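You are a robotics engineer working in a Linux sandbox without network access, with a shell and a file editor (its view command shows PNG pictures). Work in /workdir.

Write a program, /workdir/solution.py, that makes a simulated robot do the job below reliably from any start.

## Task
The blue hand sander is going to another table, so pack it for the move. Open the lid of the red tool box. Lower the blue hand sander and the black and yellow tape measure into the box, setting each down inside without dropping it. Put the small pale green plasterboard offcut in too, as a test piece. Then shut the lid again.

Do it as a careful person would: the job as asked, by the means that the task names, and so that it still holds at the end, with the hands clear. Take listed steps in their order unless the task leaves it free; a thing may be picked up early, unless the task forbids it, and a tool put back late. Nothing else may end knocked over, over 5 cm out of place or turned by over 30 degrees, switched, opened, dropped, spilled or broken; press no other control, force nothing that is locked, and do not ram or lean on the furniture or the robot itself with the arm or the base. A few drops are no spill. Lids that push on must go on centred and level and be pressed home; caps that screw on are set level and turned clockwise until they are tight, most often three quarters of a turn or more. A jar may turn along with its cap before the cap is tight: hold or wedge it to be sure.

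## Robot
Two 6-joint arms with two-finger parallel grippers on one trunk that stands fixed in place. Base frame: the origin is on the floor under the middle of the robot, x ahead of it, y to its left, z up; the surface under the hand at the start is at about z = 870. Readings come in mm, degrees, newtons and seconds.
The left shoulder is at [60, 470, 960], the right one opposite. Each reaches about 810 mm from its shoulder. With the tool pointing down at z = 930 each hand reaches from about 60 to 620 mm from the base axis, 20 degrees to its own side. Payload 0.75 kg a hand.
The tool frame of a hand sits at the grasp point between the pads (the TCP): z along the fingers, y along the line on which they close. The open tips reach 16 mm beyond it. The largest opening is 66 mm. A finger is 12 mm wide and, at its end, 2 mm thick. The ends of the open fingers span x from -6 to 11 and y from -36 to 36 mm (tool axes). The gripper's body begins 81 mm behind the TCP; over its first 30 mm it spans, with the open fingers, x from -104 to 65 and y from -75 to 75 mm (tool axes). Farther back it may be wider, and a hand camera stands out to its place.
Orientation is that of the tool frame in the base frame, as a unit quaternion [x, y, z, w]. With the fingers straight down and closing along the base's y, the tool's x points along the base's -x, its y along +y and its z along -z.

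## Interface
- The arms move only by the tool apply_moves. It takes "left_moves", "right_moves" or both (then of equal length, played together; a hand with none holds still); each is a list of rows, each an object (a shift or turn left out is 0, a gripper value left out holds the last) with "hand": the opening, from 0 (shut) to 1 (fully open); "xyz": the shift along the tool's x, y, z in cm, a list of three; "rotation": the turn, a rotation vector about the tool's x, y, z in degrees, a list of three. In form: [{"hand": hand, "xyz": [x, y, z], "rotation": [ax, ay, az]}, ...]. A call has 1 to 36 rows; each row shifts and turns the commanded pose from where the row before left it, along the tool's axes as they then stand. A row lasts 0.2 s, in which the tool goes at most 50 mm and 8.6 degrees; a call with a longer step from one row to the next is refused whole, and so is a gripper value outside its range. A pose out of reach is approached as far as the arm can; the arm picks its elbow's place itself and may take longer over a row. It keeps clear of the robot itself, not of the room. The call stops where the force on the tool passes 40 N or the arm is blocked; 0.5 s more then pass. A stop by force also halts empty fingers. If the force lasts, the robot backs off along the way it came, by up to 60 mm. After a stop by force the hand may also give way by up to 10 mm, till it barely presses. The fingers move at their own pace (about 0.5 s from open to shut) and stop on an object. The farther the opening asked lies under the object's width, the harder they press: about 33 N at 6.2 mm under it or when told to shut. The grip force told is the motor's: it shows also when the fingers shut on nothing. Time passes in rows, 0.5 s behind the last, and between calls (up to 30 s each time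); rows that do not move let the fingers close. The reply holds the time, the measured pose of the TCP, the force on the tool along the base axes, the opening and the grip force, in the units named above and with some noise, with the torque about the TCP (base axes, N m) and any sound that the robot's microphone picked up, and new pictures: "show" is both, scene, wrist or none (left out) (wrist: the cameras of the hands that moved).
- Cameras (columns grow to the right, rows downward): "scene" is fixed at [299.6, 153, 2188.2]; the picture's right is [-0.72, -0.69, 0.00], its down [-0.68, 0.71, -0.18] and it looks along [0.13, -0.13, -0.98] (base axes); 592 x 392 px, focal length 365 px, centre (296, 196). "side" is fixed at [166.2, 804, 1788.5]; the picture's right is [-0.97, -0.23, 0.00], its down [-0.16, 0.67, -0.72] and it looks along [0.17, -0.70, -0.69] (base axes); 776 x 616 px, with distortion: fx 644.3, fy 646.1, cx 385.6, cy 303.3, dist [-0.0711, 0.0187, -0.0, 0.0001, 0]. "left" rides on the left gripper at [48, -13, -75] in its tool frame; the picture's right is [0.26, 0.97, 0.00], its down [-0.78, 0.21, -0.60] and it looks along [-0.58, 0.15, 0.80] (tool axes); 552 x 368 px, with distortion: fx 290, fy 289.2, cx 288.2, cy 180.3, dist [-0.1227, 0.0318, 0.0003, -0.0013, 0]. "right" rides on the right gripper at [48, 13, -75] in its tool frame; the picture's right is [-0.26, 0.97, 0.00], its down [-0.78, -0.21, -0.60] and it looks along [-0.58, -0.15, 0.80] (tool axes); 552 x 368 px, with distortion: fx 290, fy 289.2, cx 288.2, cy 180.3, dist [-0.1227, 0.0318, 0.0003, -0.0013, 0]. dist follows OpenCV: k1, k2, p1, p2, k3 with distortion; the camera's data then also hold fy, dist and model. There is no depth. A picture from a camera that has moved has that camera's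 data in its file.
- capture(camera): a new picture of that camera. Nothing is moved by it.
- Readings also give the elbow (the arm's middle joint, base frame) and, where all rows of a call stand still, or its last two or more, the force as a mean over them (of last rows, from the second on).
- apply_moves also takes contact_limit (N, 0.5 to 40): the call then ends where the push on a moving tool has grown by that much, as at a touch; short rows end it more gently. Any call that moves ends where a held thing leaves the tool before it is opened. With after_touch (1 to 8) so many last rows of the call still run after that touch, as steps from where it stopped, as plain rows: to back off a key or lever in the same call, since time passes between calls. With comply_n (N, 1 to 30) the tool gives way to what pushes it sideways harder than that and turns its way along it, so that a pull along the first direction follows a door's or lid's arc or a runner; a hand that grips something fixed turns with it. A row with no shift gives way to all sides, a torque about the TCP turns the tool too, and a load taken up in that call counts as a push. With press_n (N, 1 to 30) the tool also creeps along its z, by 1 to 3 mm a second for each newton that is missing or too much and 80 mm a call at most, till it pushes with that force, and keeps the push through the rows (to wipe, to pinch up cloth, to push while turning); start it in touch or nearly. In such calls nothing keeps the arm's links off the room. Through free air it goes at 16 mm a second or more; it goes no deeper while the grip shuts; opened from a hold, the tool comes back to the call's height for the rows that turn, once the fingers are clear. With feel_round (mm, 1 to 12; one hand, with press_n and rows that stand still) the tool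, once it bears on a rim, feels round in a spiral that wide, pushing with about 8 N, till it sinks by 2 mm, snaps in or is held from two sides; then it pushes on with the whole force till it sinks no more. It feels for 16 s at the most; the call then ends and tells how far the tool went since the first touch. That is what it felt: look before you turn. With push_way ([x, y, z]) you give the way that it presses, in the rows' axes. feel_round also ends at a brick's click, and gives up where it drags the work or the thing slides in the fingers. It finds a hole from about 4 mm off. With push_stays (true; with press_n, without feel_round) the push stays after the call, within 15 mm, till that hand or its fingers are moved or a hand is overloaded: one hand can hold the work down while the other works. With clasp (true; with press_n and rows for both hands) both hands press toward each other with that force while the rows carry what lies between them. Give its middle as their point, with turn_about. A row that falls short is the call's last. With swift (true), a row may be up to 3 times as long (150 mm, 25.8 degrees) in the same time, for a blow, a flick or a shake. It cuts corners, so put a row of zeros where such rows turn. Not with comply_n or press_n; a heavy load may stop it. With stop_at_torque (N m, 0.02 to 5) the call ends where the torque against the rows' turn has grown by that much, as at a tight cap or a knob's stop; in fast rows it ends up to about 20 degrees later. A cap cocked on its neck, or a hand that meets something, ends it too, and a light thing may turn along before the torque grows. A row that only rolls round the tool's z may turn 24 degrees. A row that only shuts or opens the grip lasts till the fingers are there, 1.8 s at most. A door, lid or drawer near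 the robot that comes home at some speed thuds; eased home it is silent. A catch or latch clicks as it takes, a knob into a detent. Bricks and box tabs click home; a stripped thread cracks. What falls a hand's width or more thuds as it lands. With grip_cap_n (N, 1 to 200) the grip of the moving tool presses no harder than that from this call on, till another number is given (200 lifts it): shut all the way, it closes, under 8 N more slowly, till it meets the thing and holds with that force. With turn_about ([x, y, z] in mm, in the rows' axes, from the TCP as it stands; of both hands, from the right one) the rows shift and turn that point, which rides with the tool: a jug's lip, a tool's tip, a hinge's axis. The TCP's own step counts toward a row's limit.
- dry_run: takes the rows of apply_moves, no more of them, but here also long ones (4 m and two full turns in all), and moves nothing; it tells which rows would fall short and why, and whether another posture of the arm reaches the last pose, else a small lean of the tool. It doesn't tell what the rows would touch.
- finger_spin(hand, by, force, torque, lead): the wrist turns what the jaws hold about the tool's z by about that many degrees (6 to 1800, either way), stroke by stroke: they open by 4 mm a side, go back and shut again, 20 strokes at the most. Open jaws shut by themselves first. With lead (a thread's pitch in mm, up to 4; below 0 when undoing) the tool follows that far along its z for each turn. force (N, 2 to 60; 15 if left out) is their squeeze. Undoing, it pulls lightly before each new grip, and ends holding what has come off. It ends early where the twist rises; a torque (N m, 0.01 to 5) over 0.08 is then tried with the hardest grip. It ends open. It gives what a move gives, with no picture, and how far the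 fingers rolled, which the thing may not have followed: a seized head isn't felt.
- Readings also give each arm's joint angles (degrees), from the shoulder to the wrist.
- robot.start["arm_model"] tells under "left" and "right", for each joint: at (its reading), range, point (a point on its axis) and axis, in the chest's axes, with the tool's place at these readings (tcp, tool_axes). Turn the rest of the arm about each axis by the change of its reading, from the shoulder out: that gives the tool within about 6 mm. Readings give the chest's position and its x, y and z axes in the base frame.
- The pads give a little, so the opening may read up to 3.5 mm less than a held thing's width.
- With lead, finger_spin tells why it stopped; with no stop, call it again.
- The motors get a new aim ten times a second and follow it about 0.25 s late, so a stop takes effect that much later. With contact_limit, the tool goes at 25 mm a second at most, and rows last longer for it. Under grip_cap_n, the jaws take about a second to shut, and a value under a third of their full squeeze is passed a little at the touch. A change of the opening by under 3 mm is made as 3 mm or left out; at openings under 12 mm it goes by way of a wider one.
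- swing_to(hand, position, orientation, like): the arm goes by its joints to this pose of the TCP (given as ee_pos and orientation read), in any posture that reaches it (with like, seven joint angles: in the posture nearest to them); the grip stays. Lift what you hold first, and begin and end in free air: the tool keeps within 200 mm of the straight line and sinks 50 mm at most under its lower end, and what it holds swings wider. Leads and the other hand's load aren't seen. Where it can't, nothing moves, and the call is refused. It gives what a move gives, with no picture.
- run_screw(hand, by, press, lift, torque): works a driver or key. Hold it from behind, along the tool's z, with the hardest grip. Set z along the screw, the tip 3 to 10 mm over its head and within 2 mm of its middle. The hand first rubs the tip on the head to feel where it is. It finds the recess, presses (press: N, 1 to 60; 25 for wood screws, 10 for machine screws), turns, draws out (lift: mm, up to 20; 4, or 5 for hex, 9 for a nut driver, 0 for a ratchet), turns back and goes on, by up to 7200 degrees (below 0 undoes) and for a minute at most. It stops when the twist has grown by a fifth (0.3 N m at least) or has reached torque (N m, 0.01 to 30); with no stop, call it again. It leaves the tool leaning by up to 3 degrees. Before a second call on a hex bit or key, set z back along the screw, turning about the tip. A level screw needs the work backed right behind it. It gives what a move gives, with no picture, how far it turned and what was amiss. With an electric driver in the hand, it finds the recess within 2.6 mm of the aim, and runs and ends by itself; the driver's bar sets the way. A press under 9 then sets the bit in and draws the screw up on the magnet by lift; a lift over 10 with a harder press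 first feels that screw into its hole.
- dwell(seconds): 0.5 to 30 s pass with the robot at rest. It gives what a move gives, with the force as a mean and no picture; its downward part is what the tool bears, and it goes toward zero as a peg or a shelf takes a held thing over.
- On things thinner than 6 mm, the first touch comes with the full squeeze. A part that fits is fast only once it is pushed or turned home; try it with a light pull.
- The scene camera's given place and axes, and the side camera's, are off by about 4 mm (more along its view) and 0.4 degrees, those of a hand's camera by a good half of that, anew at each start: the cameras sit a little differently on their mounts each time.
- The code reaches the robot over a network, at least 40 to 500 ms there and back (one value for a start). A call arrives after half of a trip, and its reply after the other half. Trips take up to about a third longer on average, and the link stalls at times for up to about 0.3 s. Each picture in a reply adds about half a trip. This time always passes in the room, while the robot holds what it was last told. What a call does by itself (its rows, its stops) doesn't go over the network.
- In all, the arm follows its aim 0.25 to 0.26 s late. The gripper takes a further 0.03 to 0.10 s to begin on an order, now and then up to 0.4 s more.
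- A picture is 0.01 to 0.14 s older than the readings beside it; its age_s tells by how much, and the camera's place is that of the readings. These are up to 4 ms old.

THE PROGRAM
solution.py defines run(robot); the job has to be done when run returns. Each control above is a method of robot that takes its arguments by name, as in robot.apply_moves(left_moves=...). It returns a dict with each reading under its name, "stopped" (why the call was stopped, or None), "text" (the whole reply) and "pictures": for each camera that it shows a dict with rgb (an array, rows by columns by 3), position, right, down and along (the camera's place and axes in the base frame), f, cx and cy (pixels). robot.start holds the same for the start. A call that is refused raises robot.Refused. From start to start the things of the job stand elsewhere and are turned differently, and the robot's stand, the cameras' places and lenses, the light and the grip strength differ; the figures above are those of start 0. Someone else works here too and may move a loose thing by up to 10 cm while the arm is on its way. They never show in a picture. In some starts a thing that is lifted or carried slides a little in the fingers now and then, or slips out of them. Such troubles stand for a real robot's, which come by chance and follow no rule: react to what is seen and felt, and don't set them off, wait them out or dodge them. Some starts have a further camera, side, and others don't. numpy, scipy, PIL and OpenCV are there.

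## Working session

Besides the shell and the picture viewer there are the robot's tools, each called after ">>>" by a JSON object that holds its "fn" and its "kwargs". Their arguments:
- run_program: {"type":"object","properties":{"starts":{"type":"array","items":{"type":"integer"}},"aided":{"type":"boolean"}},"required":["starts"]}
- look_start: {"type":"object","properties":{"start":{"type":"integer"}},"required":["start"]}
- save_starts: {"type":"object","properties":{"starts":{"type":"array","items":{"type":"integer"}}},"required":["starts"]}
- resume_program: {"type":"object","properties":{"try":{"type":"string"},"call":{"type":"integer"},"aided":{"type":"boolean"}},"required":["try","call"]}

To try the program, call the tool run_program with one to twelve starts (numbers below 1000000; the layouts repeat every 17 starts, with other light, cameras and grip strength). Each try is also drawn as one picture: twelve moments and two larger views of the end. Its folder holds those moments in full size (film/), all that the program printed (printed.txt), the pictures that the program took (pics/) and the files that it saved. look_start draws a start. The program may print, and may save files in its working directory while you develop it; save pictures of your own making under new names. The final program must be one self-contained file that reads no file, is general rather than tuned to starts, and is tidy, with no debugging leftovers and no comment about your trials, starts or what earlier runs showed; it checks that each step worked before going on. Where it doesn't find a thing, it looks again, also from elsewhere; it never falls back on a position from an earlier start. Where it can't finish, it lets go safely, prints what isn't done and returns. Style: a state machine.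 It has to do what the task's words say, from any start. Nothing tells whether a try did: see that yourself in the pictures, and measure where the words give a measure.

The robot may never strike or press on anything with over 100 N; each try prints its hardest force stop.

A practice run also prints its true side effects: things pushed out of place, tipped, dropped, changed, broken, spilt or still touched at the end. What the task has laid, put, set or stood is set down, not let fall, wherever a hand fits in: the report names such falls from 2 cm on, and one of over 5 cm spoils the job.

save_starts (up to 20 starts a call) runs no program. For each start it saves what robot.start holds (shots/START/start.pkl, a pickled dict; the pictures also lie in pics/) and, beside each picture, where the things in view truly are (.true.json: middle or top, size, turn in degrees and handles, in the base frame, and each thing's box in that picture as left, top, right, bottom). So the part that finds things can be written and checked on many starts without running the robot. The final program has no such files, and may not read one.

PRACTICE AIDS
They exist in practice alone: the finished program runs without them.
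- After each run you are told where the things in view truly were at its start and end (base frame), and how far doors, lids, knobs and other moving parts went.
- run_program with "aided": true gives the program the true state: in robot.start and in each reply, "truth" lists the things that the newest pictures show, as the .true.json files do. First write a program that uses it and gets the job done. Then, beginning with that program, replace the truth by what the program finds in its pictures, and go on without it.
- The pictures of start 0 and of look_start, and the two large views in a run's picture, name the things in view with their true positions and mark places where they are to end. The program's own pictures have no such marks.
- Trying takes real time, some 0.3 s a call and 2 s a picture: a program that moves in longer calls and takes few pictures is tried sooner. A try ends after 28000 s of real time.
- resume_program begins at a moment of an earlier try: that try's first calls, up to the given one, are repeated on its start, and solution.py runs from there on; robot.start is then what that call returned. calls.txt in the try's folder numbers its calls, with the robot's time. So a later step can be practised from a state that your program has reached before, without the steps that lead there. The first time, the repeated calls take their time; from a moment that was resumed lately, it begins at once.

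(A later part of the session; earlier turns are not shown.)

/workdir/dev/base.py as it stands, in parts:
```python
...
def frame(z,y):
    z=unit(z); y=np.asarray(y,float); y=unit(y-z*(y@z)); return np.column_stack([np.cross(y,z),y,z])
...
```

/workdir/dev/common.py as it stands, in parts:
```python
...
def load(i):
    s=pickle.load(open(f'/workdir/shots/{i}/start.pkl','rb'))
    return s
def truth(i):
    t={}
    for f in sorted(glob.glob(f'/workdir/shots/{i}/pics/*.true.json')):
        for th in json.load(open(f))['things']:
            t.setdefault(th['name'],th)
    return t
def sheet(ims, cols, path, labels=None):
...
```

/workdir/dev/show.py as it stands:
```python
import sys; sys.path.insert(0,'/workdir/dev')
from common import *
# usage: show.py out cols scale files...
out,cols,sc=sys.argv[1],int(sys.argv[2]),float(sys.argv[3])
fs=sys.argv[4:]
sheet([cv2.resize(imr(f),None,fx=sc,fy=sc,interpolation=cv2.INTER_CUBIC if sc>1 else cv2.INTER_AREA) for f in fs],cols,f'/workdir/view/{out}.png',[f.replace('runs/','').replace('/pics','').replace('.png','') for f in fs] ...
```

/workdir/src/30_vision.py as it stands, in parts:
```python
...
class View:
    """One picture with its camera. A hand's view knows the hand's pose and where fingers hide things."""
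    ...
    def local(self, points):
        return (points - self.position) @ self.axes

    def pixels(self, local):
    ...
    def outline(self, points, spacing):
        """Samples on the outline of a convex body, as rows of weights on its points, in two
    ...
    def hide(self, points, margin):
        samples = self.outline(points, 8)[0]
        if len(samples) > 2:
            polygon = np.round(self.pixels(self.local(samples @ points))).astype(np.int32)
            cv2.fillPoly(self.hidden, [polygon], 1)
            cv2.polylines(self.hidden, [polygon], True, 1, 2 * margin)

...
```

View /workdir/view/scenes.png

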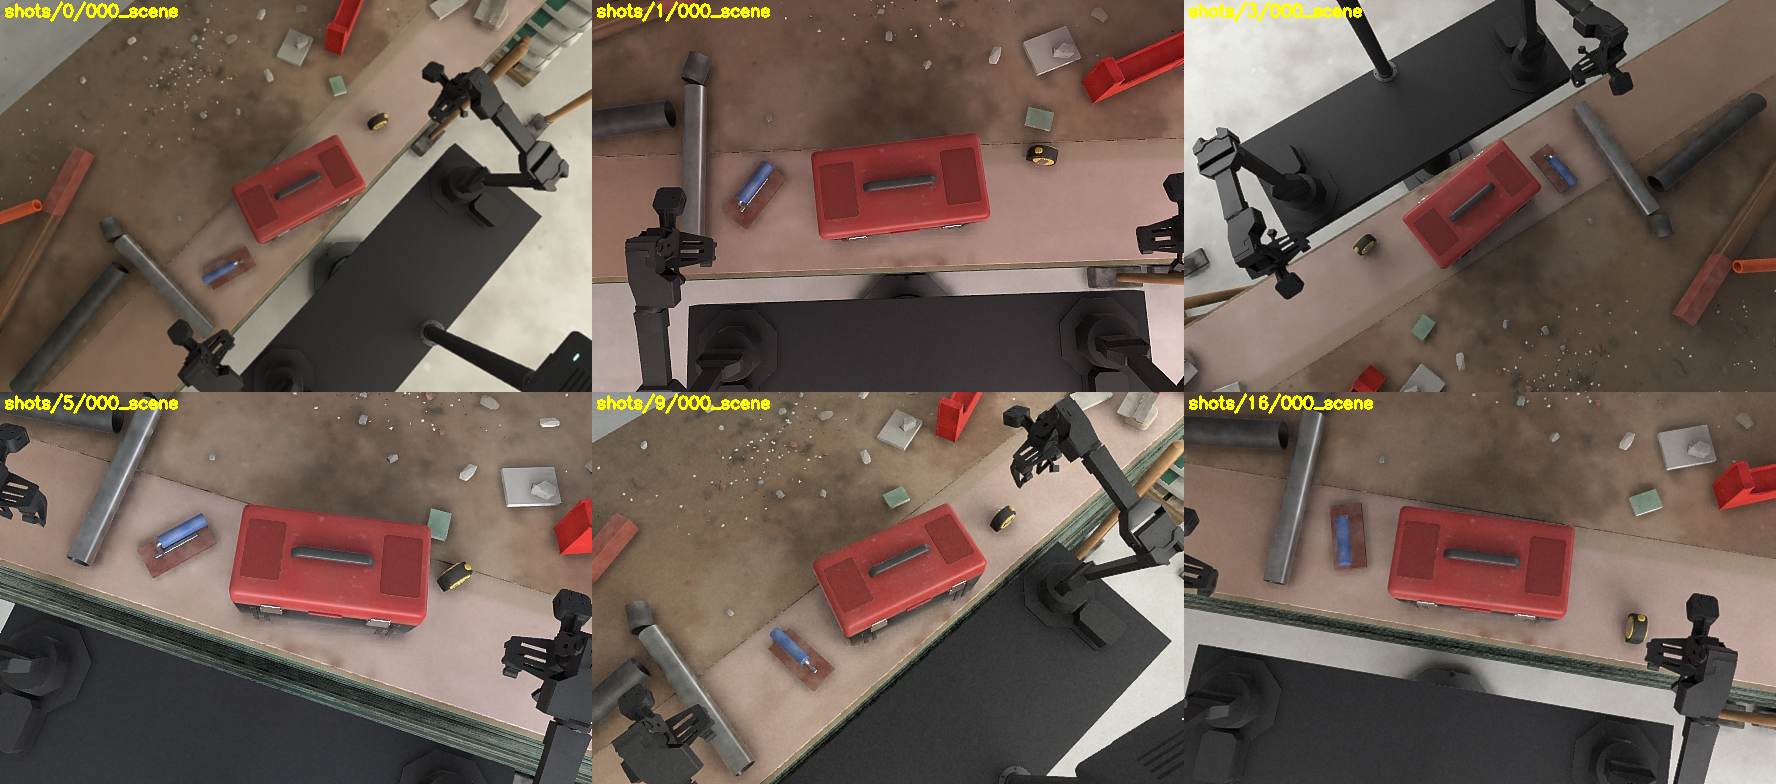

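```bash
cd /workdir; ls runs/006_start3/pics runs/004_start4/pics | grep png | tr '\n' ' '; python3 dev/show.py a 3 1 $(ls runs/006_start3/pics/*{left,right}.png | sort | grep -v 000_ | head -12); cat dev/e5.py; python3 - <<'E'
import sys; sys.path.insert(0,'dev')
from common import *
for i in range(17):
    t=truth(i)
    print(i,*[(k.split()[-1],v['centre'][:2],v.get('yaw')) for k,v in t.items() if k in ("fitter's tool box",'hand sander','tape measure','plasterboard offcut','steel pipe')])
E
```

```text
000_left.png 000_right.png 000_scene.png 000_side.png 001_left.png 002_left.png 002_scene.png 003_right.png 007_right.png 007_scene.png 008_left.png 008_scene.png 009_left.png 009_scene.png 010_side.png 011_left.png 011_scene.png 012_right.png 012_scene.png 013_right.png 013_scene.png 014_left.png 014_scene.png 015_side.png 016_left.png 016_scene.png 017_left.png 017_scene.png 018_left.png 018_scene.png 019_left.png 019_scene.png 020_left.png 020_scene.png 021_side.png 022_left.png 022_scene.png 023_left.png 023_scene.png 024_side.png 025_left.png 025_scene.png 026_side.png 027_right.png 027_scene.png 000_left.png 000_right.png 000_scene.png 000_side.png 004_right.png 006_right.png 011_left.png 012_left.png 013_left.png 015_left.png 018_right.png 019_right.png 020_right.png 022_right.png 025_right.png 026_right.png 028_right.png 030_right.png 031_right.png 033_side.png 034_right.png 034_scene.png 035_right.png 035_scene.png 036_right.png 036_scene.png 037_side.png 038_right.png 038_scene.png def run(robot):
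    log=[]
    try: body(robot,log)
    finally: pickle.dump((robot.start,log),open('log.pkl','wb'))
def body(robot,log):
    A=Arm(robot,'right',log); B=Arm(robot,'left',log); up=np.array([0,0,1.])
    HA=(A.cp,A.cR); HB=(B.cp,B.cR)
    def side(): log.append(('cap','',robot.capture(camera='side')))
    def go(X,way,tag,**k):
        for p,R in way:
            q,d=ik(X.side,p,R)
            if d>590 or q[4]>124 or abs(q[5])>170: print('!!',tag,q,d)
        return X.go(way,tag,**k)
    RA=frame([0.1,0.8,-0.6],[-1,0,0]); ray=unit(RA@np.array([-48,-13,75.]))
    T=np.array([200,130,1180.])
    go(A,[(T-ray*230,RA)],'A')
    for yaw in (0,90):
        go(B,[(T-up*85,frame(-up,rotv(up,-yaw)@[0,1,0]))],'B')
        A.go([(A.cp,A.cR)],'v',show='wrist')
    go(A,[HA],'home'); go(B,[HB],'home')
    for X,name,z in ((B,'hand sander',938),(A,'tape measure',915)):
        t=thing(robot.start,name); c=np.array(t['centre']); c[2]=z
        u=rotv(up,t['yaw'])@[1,0,0]; u=u*np.sign(u[0]); v=np.cross(up,u)
        for R,ds in ((frame(-up,v),(110,65)),(frame(-up+u*0.5,v),(65,)),(frame(-up+v*np.sign(v[0])*0.3,u*np.sign(u[1])),(90,))):
            ray=unit(R@np.array([-40,0,85.]))
            for d in ds: go(X,[(c-ray*d,R)],name[:5],show='wrist')
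        go(X,[HA if X is A else HB],'home')
    t=thing(robot.start,'plasterboard offcut'); c=np.array(t['centre'])
    rad=unit((c-[60,-470,0])*[1,1,0]); tan=np.cross(up,rad)
    R=frame(-up+rad*0.75,tan)
    go(A,[(c+up*150-rad*120,R)],'over',show='wrist')
    go(A,[(c+up*60-rad*60,R)],'over',show='wrist')
    p=c+rad*38+up*40
    go(A,[(p,R)],'over',hand=0.5,show='wrist')
    go(A,[(p-up*10,R)],'down',step=3)
    go(A,[(p-up*40,R)],'touch',step=2,contact_limit=5,show='wrist')
    go(A,[(A.cp+up*2,R)],'lift',show='wrist'); side()
    for k in range(3):
        go(A,[(A.cp-rad*35,R)],'drag',step=6,show='both'); print(thing(A.r,'plasterboard offcut'))
    side()
    go(A,[(A.cp+up*60,R)],'up',show='both')
0 ('sander', [462.0, 330.0], -107.0) ('box', [465.0, -23.0], -109.0) ('measure', [443.0, -432.0], -113.0) ('offcut', [655.0, -442.0], -29.0) ('pipe', [577.0, 522.0], -90.0)
1 ('sander', [462.0, 420.0], 142.0) ('box', [449.0, 41.0], -85.0) ('measure', [538.0, -342.0], 75.0) ('offcut', [643.0, -345.0], -106.0) ('pipe', [527.0, 572.0], -90.0)
2 ('sander', [390.0, 271.0], 173.0) ('box', [419.0, -46.0], -91.0) ('measure', [502.0, -336.0], 57.0) ('offcut', [617.0, -373.0], 143.0) ('pipe', [527.0, 522.0], -90.0)
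3 ('sander', [449.0, 328.0], -174.0) ('box', [420.0, 10.0], -82.0) ('measure', [335.0, -369.0], -72.0) ('offcut', [672.0, -339.0], -68.0) ('pipe', [527.0, 522.0], -90.0)
4 ('sander', [391.0, 343.0], -21.0) ('box', [412.0, -89.0], -87.0) ('measure', [383.0, -456.0], -154.0) ('offcut', [624.0, -307.0], -107.0) ('pipe', [527.0, 472.0], -90.0)
5 ('sander', [417.0, 277.0], 139.0) ('box', [439.0, -90.0], -79.0) ('measure', [542.0, -366.0], -41.0) ('offcut', [665.0, -301.0], 2.0) ('pipe', [527.0, 472.0], -90.0)
6 ('sander', [442.0, 225.0], -16.0) ('box', [470.0, -70.0], -90.0) ('measure', [442.0, -454.0], -83.0) ('offcut', [639.0, -328.0], -7.0) ('pipe', [527.0, 472.0], -90.0)
7 ('sander', [359.0, 277.0], 45.0) ('box', [373.0, -100.0], -89.0) ('measure', [293.0, -348.0], 26.0) ('offcut', [650.0, -468.0], 27.0) ('pipe', [477.0, 472.0], -90.0)
8 ('sander', [395.0, 401.0], -62.0) ('box', [402.0, -1.0], -81.0) ('measure', [493.0, -399.0], -18.0) ('offcut', [654.0, -355.0], -46.0) ('pipe', [527.0, 572.0], -90.0)
9 ('sander', [388.0, 211.0], -172.0) ('box', [371.0, -119.0], -104.0) ('measure', [326.0, -495.0], -92.0) ('offcut', [598.0, -311.0], 77.0) ('pipe', [477.0, 472.0], -90.0)
10 ('sander', [500.0, 284.0], -50.0) ('box', [438.0, -44.0], -102.0) ('measure', [400.0, -341.0], 55.0) ('offcut', [651.0, -441.0], 75.0) ('pipe', [577.0, 472.0], -90.0)
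11 ('sander', [454.0, 261.0], -109.0) ('box', [394.0, -76.0], -91.0) ('measure', [309.0, -413.0], 26.0) ('offcut', [644.0, -341.0], -130.0) ('pipe', [477.0, 472.0], -90.0)
12 ('sander', [475.0, 380.0], -119.0) ('box', [416.0, 44.0], -84.0) ('measure', [438.0, -367.0], -114.0) ('offcut', [614.0, -282.0], -144.0) ('pipe', [527.0, 572.0], -90.0)
13 ('sander', [433.0, 289.0], 38.0) ('box', [362.0, -42.0], -84.0) ('measure', [552.0, -418.0], -109.0) ('offcut', [724.0, -358.0], 158.0) ('pipe', [527.0, 472.0], -90.0)
14 ('sander', [480.0, 327.0], -92.0) ('box', [386.0, -16.0], -97.0) ('measure', [501.0, -391.0], -118.0) ('offcut', [665.0, -495.0], 116.0) ('pipe', [527.0, 472.0], -90.0)
15 ('sander', [466.0, 328.0], 75.0) ('box', [380.0, 0.0], -101.0) ('measure', [357.0, -301.0], -163.0) ('offcut', [592.0, -334.0], -178.0) ('pipe', [527.0, 522.0], -90.0)
16 ('sander', [503.0, 276.0], 17.0) ('box', [465.0, -73.0], -88.0) ('measure', [391.0, -465.0], 0.0) ('offcut', [719.0, -457.0], -62.0) ('pipe', [577.0, 422.0], -90.0)
```

View /workdir/view/a.png

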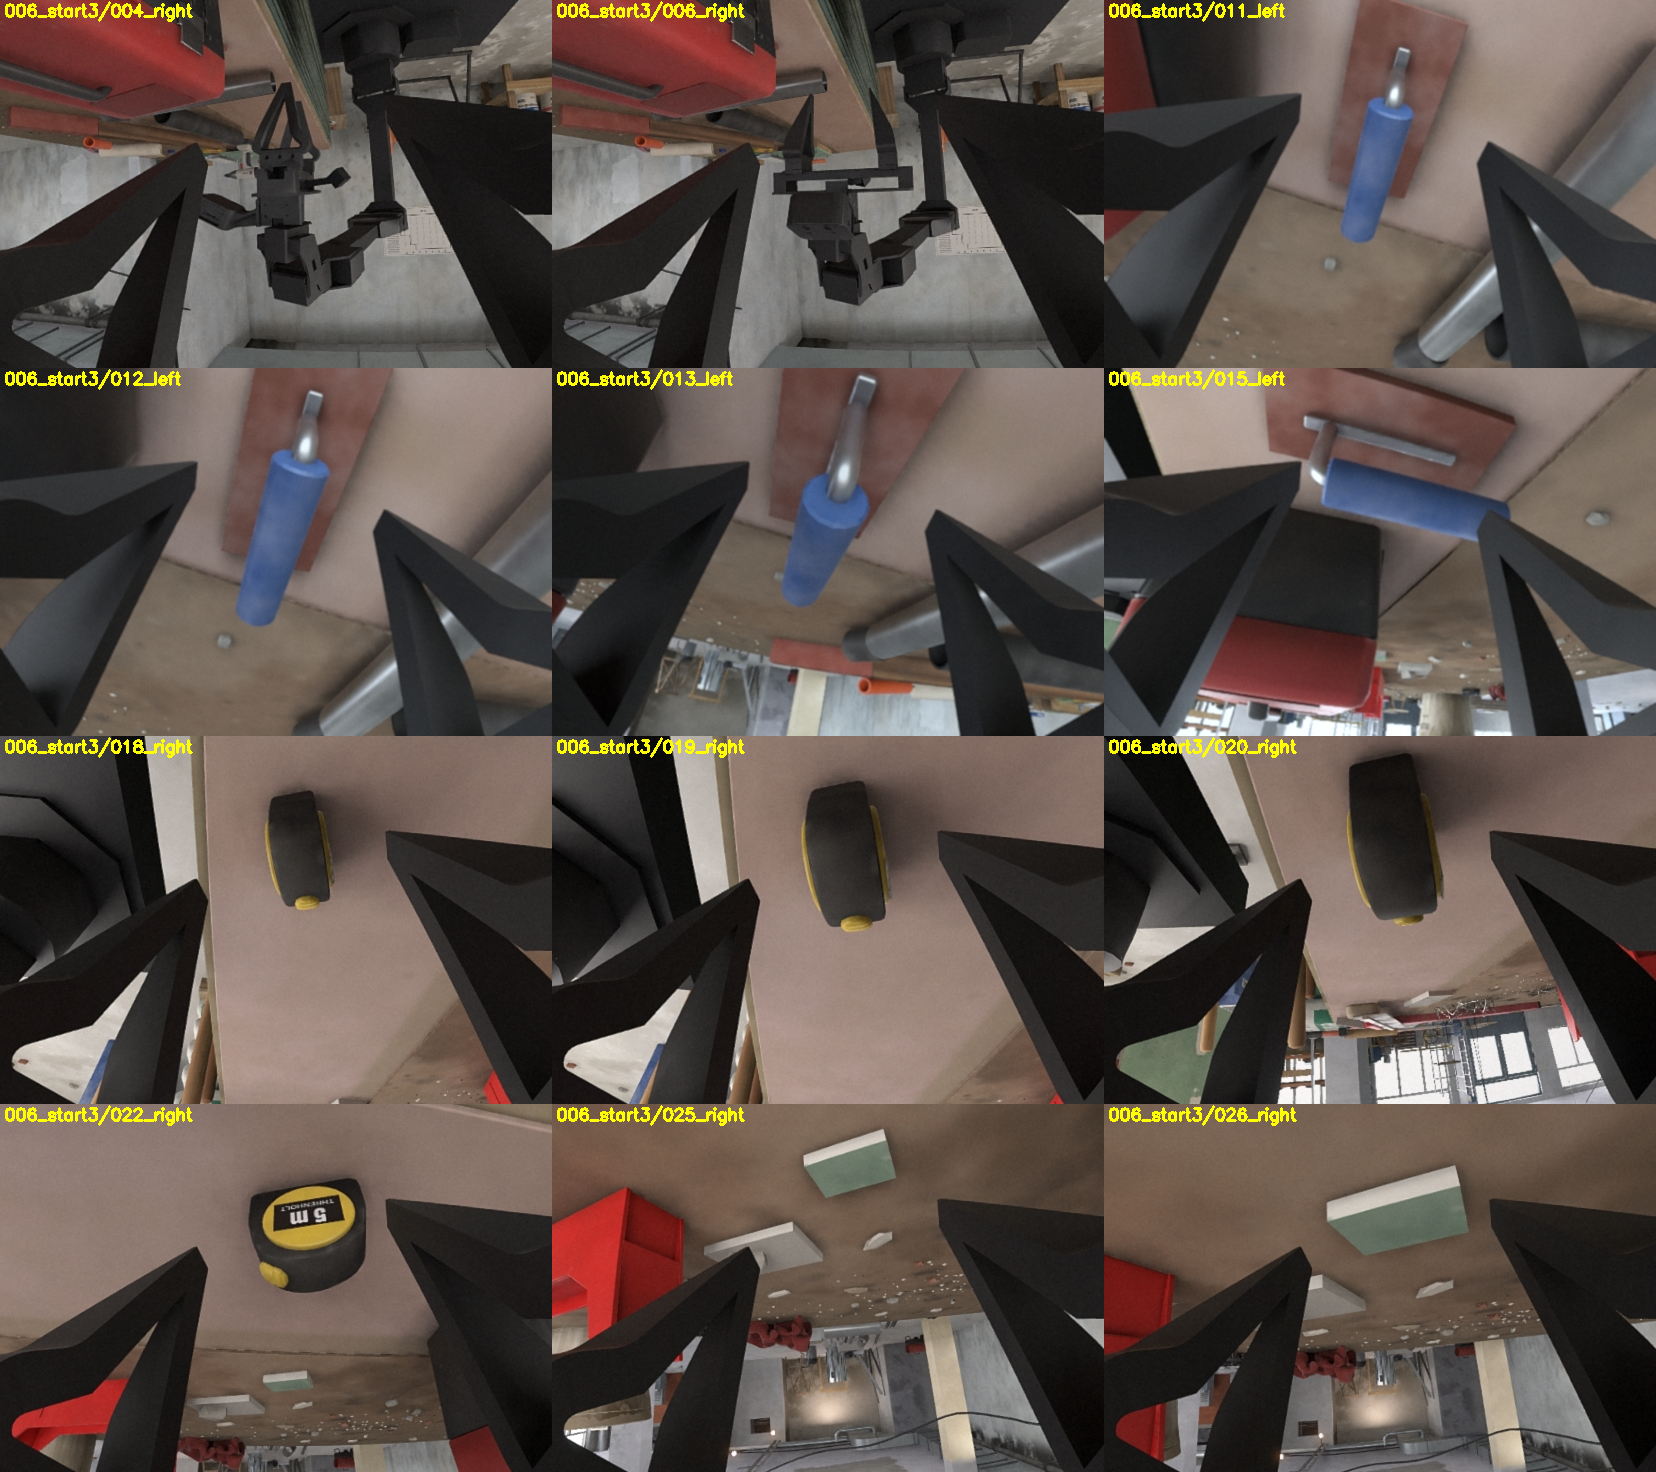

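```bash
cd /workdir
cat > src/10_geometry.py <<'E'
"""Pack the hand sander, the tape measure and the plasterboard offcut into the red tool box.

The right hand raises the lid by its carrying handle, the left hand takes it by a side wall and
swings it open; shutting runs the other way round. Things are found by fitting their outlines in
the fixed cameras, and again in the hand's camera just before each grasp. Lengths are in mm,
angles in degrees, and poses are 4 x 4 matrices (or stacks of them) in the base frame.
"""
import itertools
import math

import cv2
import numpy as np
from scipy.spatial.transform import Rotation

# ---------------------------------------------------------------------------- geometry

X, Y, Z = np.eye(3)
inverse = np.linalg.inv


def length(vector):
    return np.linalg.norm(vector, axis=-1)


def unit(vector):
    return np.asarray(vector, float) / length(vector)[..., None]


def shift(vector):
    pose = np.tile(np.eye(4), np.shape(vector)[:-1] + (1, 1))
    pose[..., :3, 3] = vector
    return pose


def spin(axis, angle=1.0):
    """A turn by the rotation vector axis * angle."""
    vector = np.asarray(axis, float) * np.asarray(angle, float)[..., None]
    pose = shift(np.zeros_like(vector))
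    turns = Rotation.from_rotvec(vector.reshape(-1, 3), degrees=True).as_matrix()
    pose[..., :3, :3] = turns.reshape(vector.shape + (3,))
    return pose


def position(pose):
    return pose[..., :3, 3]


def rotation(pose):
    return Rotation.from_matrix(pose[..., :3, :3]).as_rotvec(degrees=True)


def heading(vector):
    return np.degrees(np.arctan2(vector[..., 1], vector[..., 0]))


def aimed(point, z, y):
    """The tool at a point, with its fingers along z, closing as nearly along y as they can."""
    z = unit(z)
    y = unit(y - z * (y @ z))
    pose = shift(point)
    pose[:3, :3] = np.column_stack([np.cross(y, z), y, z])
    return pose


def turned(pose, turn):
    """A pose turned about its own origin, in the axes of the base."""
    return shift(position(pose)) @ turn @ shift(-position(pose)) @ pose


def placed(points, pose):
    return points @ np.swapaxes(pose[..., :3, :3], -1, -2) + pose[..., None, :3, 3]


def between(a, b, step=20.0, turn=5.0):
    """Poses on the straight way from a (left out) to b."""
    way, twist = position(b) - position(a), rotation(inverse(a) @ b)
    count = max(1, math.ceil(max(length(way) / step, length(twist) / turn)))
    shares = np.arange(1, count + 1) / count
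    return shift(way * shares[:, None]) @ a @ spin(twist, shares)


def grid(*values):
    return np.array(list(itertools.product(*values)), float)


def ring(radius, start=0, end=360, count=25):
    angles = np.radians(np.linspace(start, end, count))
    return radius * np.column_stack([np.cos(angles), np.sin(angles)])


def prism(outline, axis, *levels):
    """Points of a flat outline, repeated at the given levels along one axis."""
    return np.vstack([np.insert(outline, axis, level, axis=1) for level in levels])


def rounded_rectangle(centre, half, radius):
    corners = ((1, 1), (-1, 1), (-1, -1), (1, -1))
    return np.vstack([centre + (np.array(half) - radius) * corner + ring(radius, 90 * k, 90 * k + 90, 5)
                      for k, corner in enumerate(corners)])


E
cat > dev/lib.py <<'E'
import sys,glob; sys.path.insert(0,'/workdir/dev')
from common import *
for _f in sorted(glob.glob('/workdir/src/*.py')): exec(compile(open(_f).read(),_f,'exec'))
np.set_printoptions(suppress=True,linewidth=200,precision=2)
def draw(view,fit,sc=1):
    im=cv2.resize(view.rgb.astype(np.uint8),None,fx=sc,fy=sc,interpolation=cv2.INTER_CUBIC)
    if fit is not None and fit.quality>0:
        for (u,v),s,m in zip(*fit.marks):
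            cv2.circle(im,(int((u+.5)*sc),int((v+.5)*sc)),1 if sc>1 else 0,(0,255,0) if s>.5 and abs(m)<1 else (255,0,255),-1)
    return im
def wire(im,view,parts,sc=1,col=(0,255,255)):
    for pts,_ in parts:
        w=view.outline(pts,3)[0]
        for u,v in view.pixels(view.local(w@pts)): cv2.circle(im,(int((u+.5)*sc),int((v+.5)*sc)),0,col,-1)
    return im
def joint(views,model,shape,sdoubt,guesses,doubt,reach,spacing=3,rounds=3):
    shape=np.array(shape,float); ns=len(shape)
    for it in range(rounds):
        H=np.zeros((ns,ns)); g=np.zeros(ns); fits=[]
        for k,v in enumerate(views):
            f=Fit(v,lambda x:model(k,x[:ns],x[ns:]),np.r_[shape,guesses[k]],np.r_[sdoubt,doubt],reach,spacing); fits.append(f)
            if f.quality<0.3: continue
            I=np.linalg.inv(np.linalg.inv(f.certainty)[:ns,:ns]); g+=I@(f.x[:ns]-shape); H+=I-np.diag(np.array(sdoubt,float)**-2)
        shape=shape+np.linalg.solve(H+np.diag(np.array(sdoubt,float)**-2),g)
        print(shape,np.round(np.mean([f.quality for f in fits]),3))
    return shape,fits
def handpose(r,side):
    T=shift(np.array(r[side+'_ee_pos'])); T[:3,:3]=Rotation.from_quat(r[side+'_orientation']).as_matrix(); return T
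def truebox(t):
    l=t["fitter's tool box lid"]; v=np.array(l['pivot'])-np.array(l['handles'][0]); a1=np.arctan2(v[1],v[0])
    a2=np.arctan2(-l['axis'][0],l['axis'][1]); a=(a1+a2)/2
    c=(np.array(l['pivot'])+np.array(l['handles'][0]))/2
    return shift([c[0],c[1],870.])@spin(Z,np.degrees(a))
def truepose(t):
    return shift([*t['centre'][:2],t['foot_top_z'][0]])@spin(Z,t['yaw'])
E
cat > dev/s1.py <<'E'
from lib import *
print({tuple(np.round(load(i)['chest position'])) for i in range(17)})
views=[];hands=[]
for i in range(17):
    s=load(i)
    for side in('left','right'):
        views.append(View(s['pictures'][side])); hands.append(handpose(s,side))
        v=views[-1]; v.hidden[200:]=1; v.hidden[:,:130]=1; v.hidden[:,445:]=1
def fm(k,s,x):
    xa,xb,t0,xc,xd,t1=s
    P=np.vstack([grid([xa,xb],[33,33+t0],[16]),grid([xc,xd],[33,33+t1],[-30])])
    return [(placed(P*[1,sg,1]+x,hands[k]),'black') for sg in(1,-1)]
shape,fits=joint(views,fm,[-4,8,2,-15,22,12],[1,1,.5,2,2,2],[np.zeros(3)]*34,[2,2,2.5],12)
X_=np.array([f.x[6:] for f in fits]); print(X_.std(0), X_[::2].mean(0),X_[1::2].mean(0)); print([round(f.quality,2) for f in fits])
sheet([draw(views[k],fits[k],2)[100:500,200:950] for k in (0,1,4,5)],2,'/workdir/view/a.png')
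for d in ('004_start4','006_start3'):
    st,log=pickle.load(open(f'/workdir/runs/{d}/log.pkl','rb'))
    print({r['stopped'] for _,_,r in log if 'stopped' in r})
print(st['arm_model']['left'])
E
cd dev; python3 s1.py
```

```text
{(np.float64(-0.0), np.float64(0.0), np.float64(960.0))}
[-1.97  8.12  1.96 -9.39 19.48 15.32] 0.747
[-1.99  8.36  2.02 -6.85 18.88 17.91] 0.859
[-1.97  8.38  2.07 -6.21 18.37 19.68] 0.871
[2.02 1.55 2.16] [ 0.15 -0.83 -0.12] [-0.   -0.43  0.71]
[0.98, 0.93, 0.96, 0.69, 0.92, 0.74, 0.82, 0.85, 0.84, 0.93, 0.77, 0.82, 0.95, 0.94, 0.87, 0.82, 0.86, 0.8, 0.94, 0.84, 0.93, 0.7, 0.91, 0.87, 0.91, 0.86, 0.85, 0.86, 0.95, 0.88, 0.92, 0.9, 0.88, 0.92]
{None, 'stopped in row 8 (left hand): the force on the tool passed its limit at 40 N (the readings are from after the stop); the commanded pose is now the measured one', 'stopped in row 3 (left hand): the force on the tool passed its limit at 40 N (the readings are from after the stop); the commanded pose is now the measured one'}
{None, "stopped in row 2 (right hand): the force on the tool changed by as much as was asked; the commanded pose now lies on the row's line, as far along as the tool got"}
{'at': [-0.12, -19.29, 0.0, 90.81, 0.04, 108.89, -0.25], 'range': [[-175.0, 175.0], [-104.0, 70.0], [0.0, 0.0], [2.0, 178.0], [-175.0, 175.0], [-105.0, 126.0], [-175.0, 175.0]], 'point': [[60.0, 470.0, -48.0], [60.0, 470.0, 0.0], [60.0, 470.0, 0.0], [17.1, 469.9, 302.8], [206.8, 470.3, 366.2], [301.7, 470.5, 397.9], [300.9, 470.4, 293.2]], 'axis': [[0.0, 0.0, -1.0], [-0.0021, 1.0, 0.0], [0.0, 0.0, 0.0], [-0.0021, 1.0, 0.0], [-0.9484, -0.002, -0.3169], [-0.0019, 1.0, -0.0006], [0.0073, 0.0006, 1.0]], 'slides': [False, False, False, False, False, False, False], 'tcp': [300.3, 470.4, 198.2], 'tool_axes': [[-1.0,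 0.0018, 0.0065], [0.0018, 1.0, -0.0006], [-0.0065, -0.0006, -1.0]]}
```

View /workdir/view/a.png

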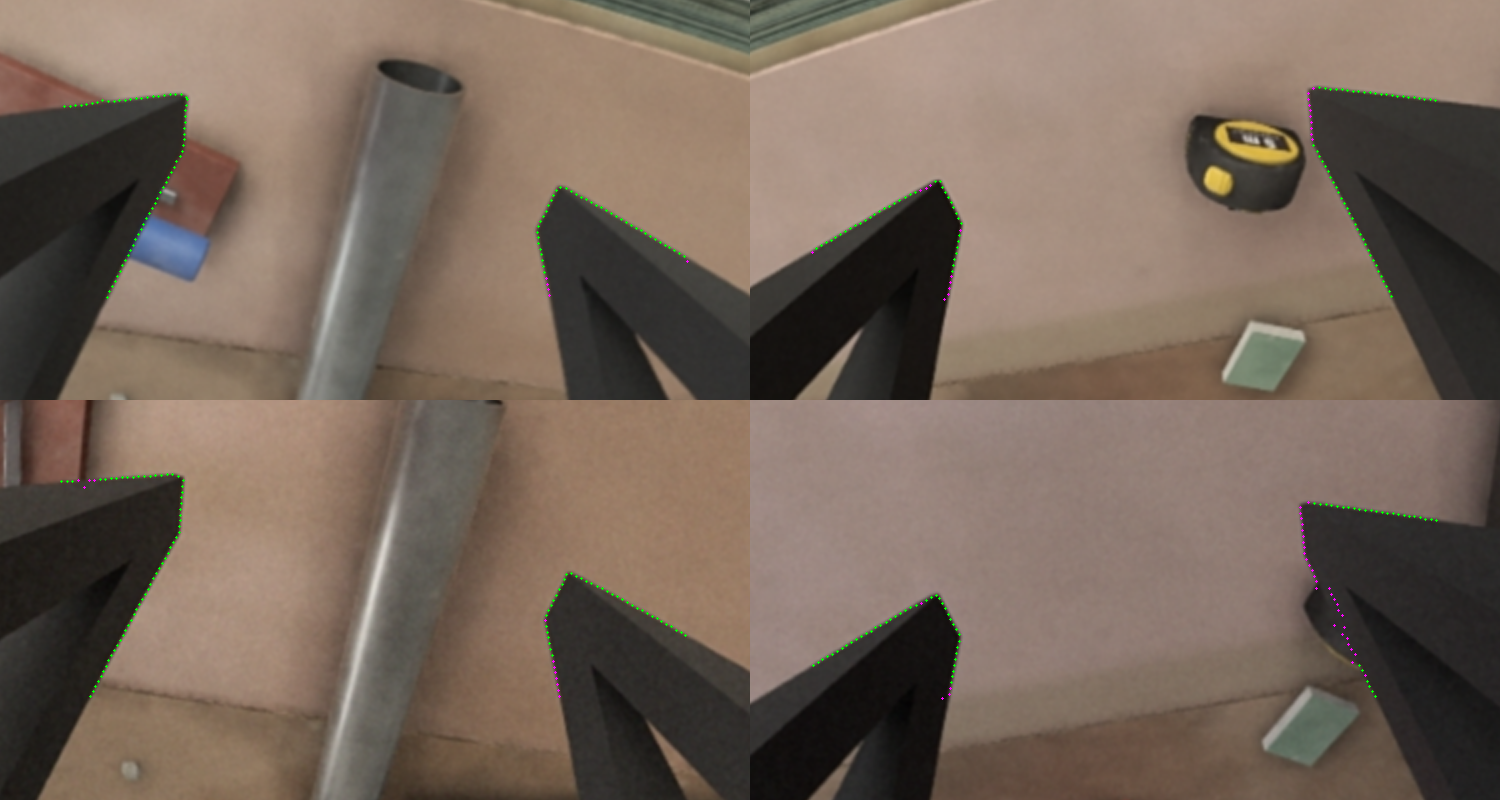

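```bash
cd /workdir; cat > dev/s2.py <<'E'
from lib import *
FING=np.vstack([grid([-2-0.25*d,8.4+0.3*d],[0,2+0.4*d],[16-d]) for d in (0,16,31,46,61,76)])
def handview(r,side):
    v=View(r['pictures'][side]); T=handpose(r,side); g=r[side+'_finger_gap']/2
    for sg in (1,-1): v.hide(placed((FING+[0,g,0])*[1,sg,1],T),8)
    return v
st,log=pickle.load(open('/workdir/runs/006_start3/log.pkl','rb'))
tr={t['name']:t for t in st['truth']}
def P6(T,x): return shift(x[:3])@turned(T,spin(x[3:]))
def run(name,tag,model,shape,sd,fixed=True):
    views=[];base=[];D=[]
    for tg,side,r in log:
        if tg==tag and side in r['pictures']:
            v=handview(r,side); T=handpose(r,side)
            tw={'left':TWL,'right':TWR}[side]; C=T@spin(Z,tw)@inverse(T)
            v.position=placed(v.position[None],C)[0]; v.axes=C[:3,:3]@v.axes
            views.append(v); base.append(truepose(tr[name]))
    n=len(views)
    f=lambda k,s,x:[(placed(p,P6(base[k],x)),c) for p,c in model(s)]
    shape,fits=joint(views,f,shape,sd,[np.zeros(6)]*n,[8,8,5,2,2,5],30,rounds=5)
    for ft in fits: print(ft.x[-6:],round(ft.quality,2))
    return [draw(v,ft,1)[0:300,120:470] for v,ft in zip(views,fits)]
TWL=float(sys.argv[1]);TWR=float(sys.argv[2])
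def sander(s):
    x0,x1,r,z,p0,p1,w,h=s
    return [(prism(ring(r)+[0,z],0,x0,x1),'blue'),(grid([p0,p1],[-w,w],[0,h]),'brick')]
def tape(s):
    r,zc,w,xa,xb,rd,wd,za,zb=s
    return [(np.vstack([prism(np.vstack([ring(r)+[0,zc],[[xa,0],[xb,0],[xa,za],[xb,zb]]]),1,-w,w),prism(ring(rd)+[0,zc],1,-wd,wd)]),'black')]
def offcut(s):
    return [(grid([-s[0],s[0]],[-s[1],s[1]],[12]),'green')]
ims=run('hand sander','hand ',sander,[-85.5,29.5,15,68,-74.5,85.5,40,8],[.3,2,1,1,2,.3,.3,1])
ims+=run('tape measure','tape ',tape,[33,33,14,-33,33,25,16,20,20],[.7,.7,1,2,2,2,.3,3,3])
ims+=run('plasterboard offcut','over',offcut,[35,25],[.1,.1])
sheet(ims,4,'/workdir/view/a.png')
E
cd dev; python3 s2.py 0 0
```

```text
[-85.35  29.01  14.82  67.33 -80.88  85.5   40.07   9.52] 0.811
[-85.21  28.69  15.02  67.31 -84.95  85.45  40.15  10.24] 0.856
[-85.14  28.67  15.06  67.57 -85.92  85.39  40.21  10.17] 0.863
[-85.09  28.65  15.05  67.69 -86.19  85.34  40.24  10.07] 0.865
[-85.05  28.65  15.04  67.73 -86.31  85.3   40.26   9.98] 0.864
[ 1.78 12.62 -0.08  3.5   0.11 -0.28] 0.9
[ 1.15 10.09 -0.56  3.54 -0.03 -0.62] 0.9
[ 4.87  3.2   2.61  2.93 -0.78 -1.15] 0.86
[-5.89  9.15 -7.68  3.39  0.9  -0.95] 0.8
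[ 33.33  32.12  14.25 -33.96  34.17  28.78  16.93  20.54  20.05] 0.778
[ 33.77  31.69  14.42 -35.09  34.3   29.9   17.55  20.91  20.11] 0.818
[ 34.18  31.44  14.54 -35.81  34.5   29.85  17.91  21.22  20.16] 0.822
[ 34.51  31.25  14.56 -36.22  34.74  29.47  18.15  21.55  20.21] 0.824
[ 34.8   31.04  14.71 -36.31  34.96  28.34  18.38  21.78  20.25] 0.83
[-1.24  5.18  0.62  0.17 -0.32 -3.05] 0.85
[-0.16  3.86  1.96  0.33 -0.37 -3.33] 0.82
[-2.92  4.62 -0.47 -0.02 -0.82 -2.86] 0.78
[ 1.04  5.46  3.46  0.76 -0.84 -4.16] 0.87
[35.02 25.01] 0.831
[35.03 25.01] 0.831
[35.05 25.02] 0.832
[35.07 25.03] 0.832
[35.08 25.03] 0.832
[-8.79 -0.16  4.08  0.84 -0.14 -5.1 ] 0.63
[ 0.46  0.47  4.49  2.97 -0.36 -3.79] 0.88
[-0.96  4.9   2.8   1.66  0.65 -4.64] 0.99
```

View /workdir/view/a.png

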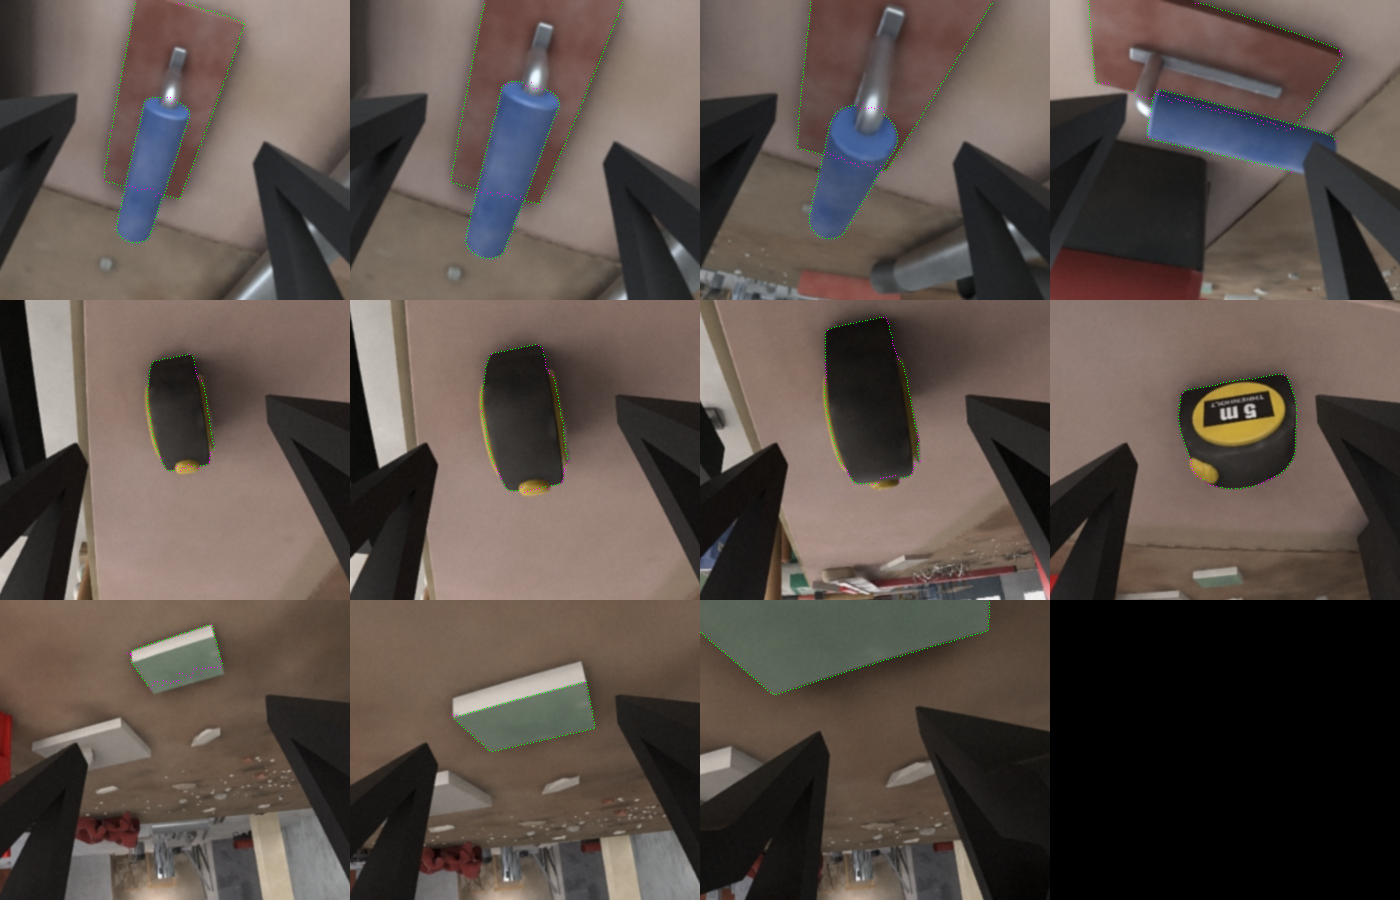

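```bash
cd /workdir; cat > dev/s3.py <<'E'
from lib import *
FING=np.vstack([grid([-2-0.25*d,8.4+0.3*d],[0,2+0.4*d],[16-d]) for d in (0,16,31,46,61,76)])
def handview(r,side):
    v=View(r['pictures'][side]); T=handpose(r,side); g=r[side+'_finger_gap']/2
    for sg in (1,-1): v.hide(placed((FING+[0,g,0])*[1,sg,1],T),8)
    return v
def P6(T,x): return shift(x[:3])@turned(T,spin(x[3:]))
def box(s):
    a,b,h,rc,re, pa,p0,p1, ba,bb,ta,tb,br, hl,hw,hz=s
    lid=np.vstack([prism(rounded_rectangle([0,0],(b-k,a-k),max(rc-k,1)),2,124+z) for k,z in ((0,0),(0,h-re),(0.3*re,h-0.3*re),(re,h))])
    parts=[(lid,'red')]
    for sg in(1,-1): parts.append((grid([-pa,pa],[sg*p0,sg*p1],[124+h]),'dark red'))
    parts.append((np.vstack([prism(rounded_rectangle([0,0],(bb,ba),br),2,0),prism(rounded_rectangle([0,0],(tb,ta),br),2,123)]),'black'))
    return parts
views=[];base=[]
for i in range(0,17):
    s=load(i)
    for cam in('side',): views.append(View(s['pictures'][cam])); base.append(truebox(truth(i)))
for d in (2,4,7):
    st,log=pickle.load(open(f'/workdir/runs/005_start{d}/log.pkl','rb'))
    B=truebox({t['name']:t for t in st['truth']})
    for tg,side,r in log[::3]:
        if side in r['pictures']: views.append(handview(r,side)); base.append(B)
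n=len(views)
f=lambda k,s,x:[(placed(p,P6(base[k],x)),c) for p,c in box(s)]
shape,fits=joint(views,f,[198,102,55,12,15, 62,105,180, 195,100,198,102,12, 75,12,86],[.2,.5,1,2,2, 3,3,3, 2,2,2,2,2,1,1,1],[np.zeros(6)]*n,[6,6,4,1.5,1.5,3],16,spacing=6,rounds=4)
print([round(ft.quality,2) for ft in fits])
sheet([draw(views[k],fits[k],1)[130:498,100:652] for k in (0,1,2)]+[draw(views[k],fits[k],1) for k in range(17,n,2)][:9],3,'/workdir/view/a.png')
E
cd dev; time python3 s3.py
```

```text
[198.08 102.95  56.22  13.27  15.97  63.43  99.88 179.25 193.81  98.51 198.65 102.76  13.22  75.    12.    86.  ] 0.556
[198.22 103.63  56.72  14.5   16.73  63.69  99.1  179.12 193.29  97.32 198.16 104.3   14.44  75.    12.    86.  ] 0.576
[198.38 104.08  56.74  15.57  17.28  63.93  98.97 179.13 193.26  96.79 197.98 105.07  15.2   75.    12.    86.  ] 0.584
[198.53 104.36  56.68  16.44  17.68  64.03  98.94 179.17 193.43  96.42 198.04 105.66  15.85  75.    12.    86.  ] 0.586
[0.64, 0.58, 0.57, 0.66, 0.42, 0.58, 0.67, 0.58, 0.45, 0.72, 0.53, 0.66, 0.65, 0.62, 0.66, 0.62, 0.6, 0.7, 0.68, 0.62, 0.57, 0.67, 0.66, 0.74, 0.36, 0.63, 0.66, 0.65, 0.65, 0.62, 0.52, 0.74, 0.26, 0.69, 0.69, 0.61, 0.64, 0.53, 0.17, 0.61, 0.18]
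real	0m38.040s
user	0m37.511s
sys	0m0.624s
```

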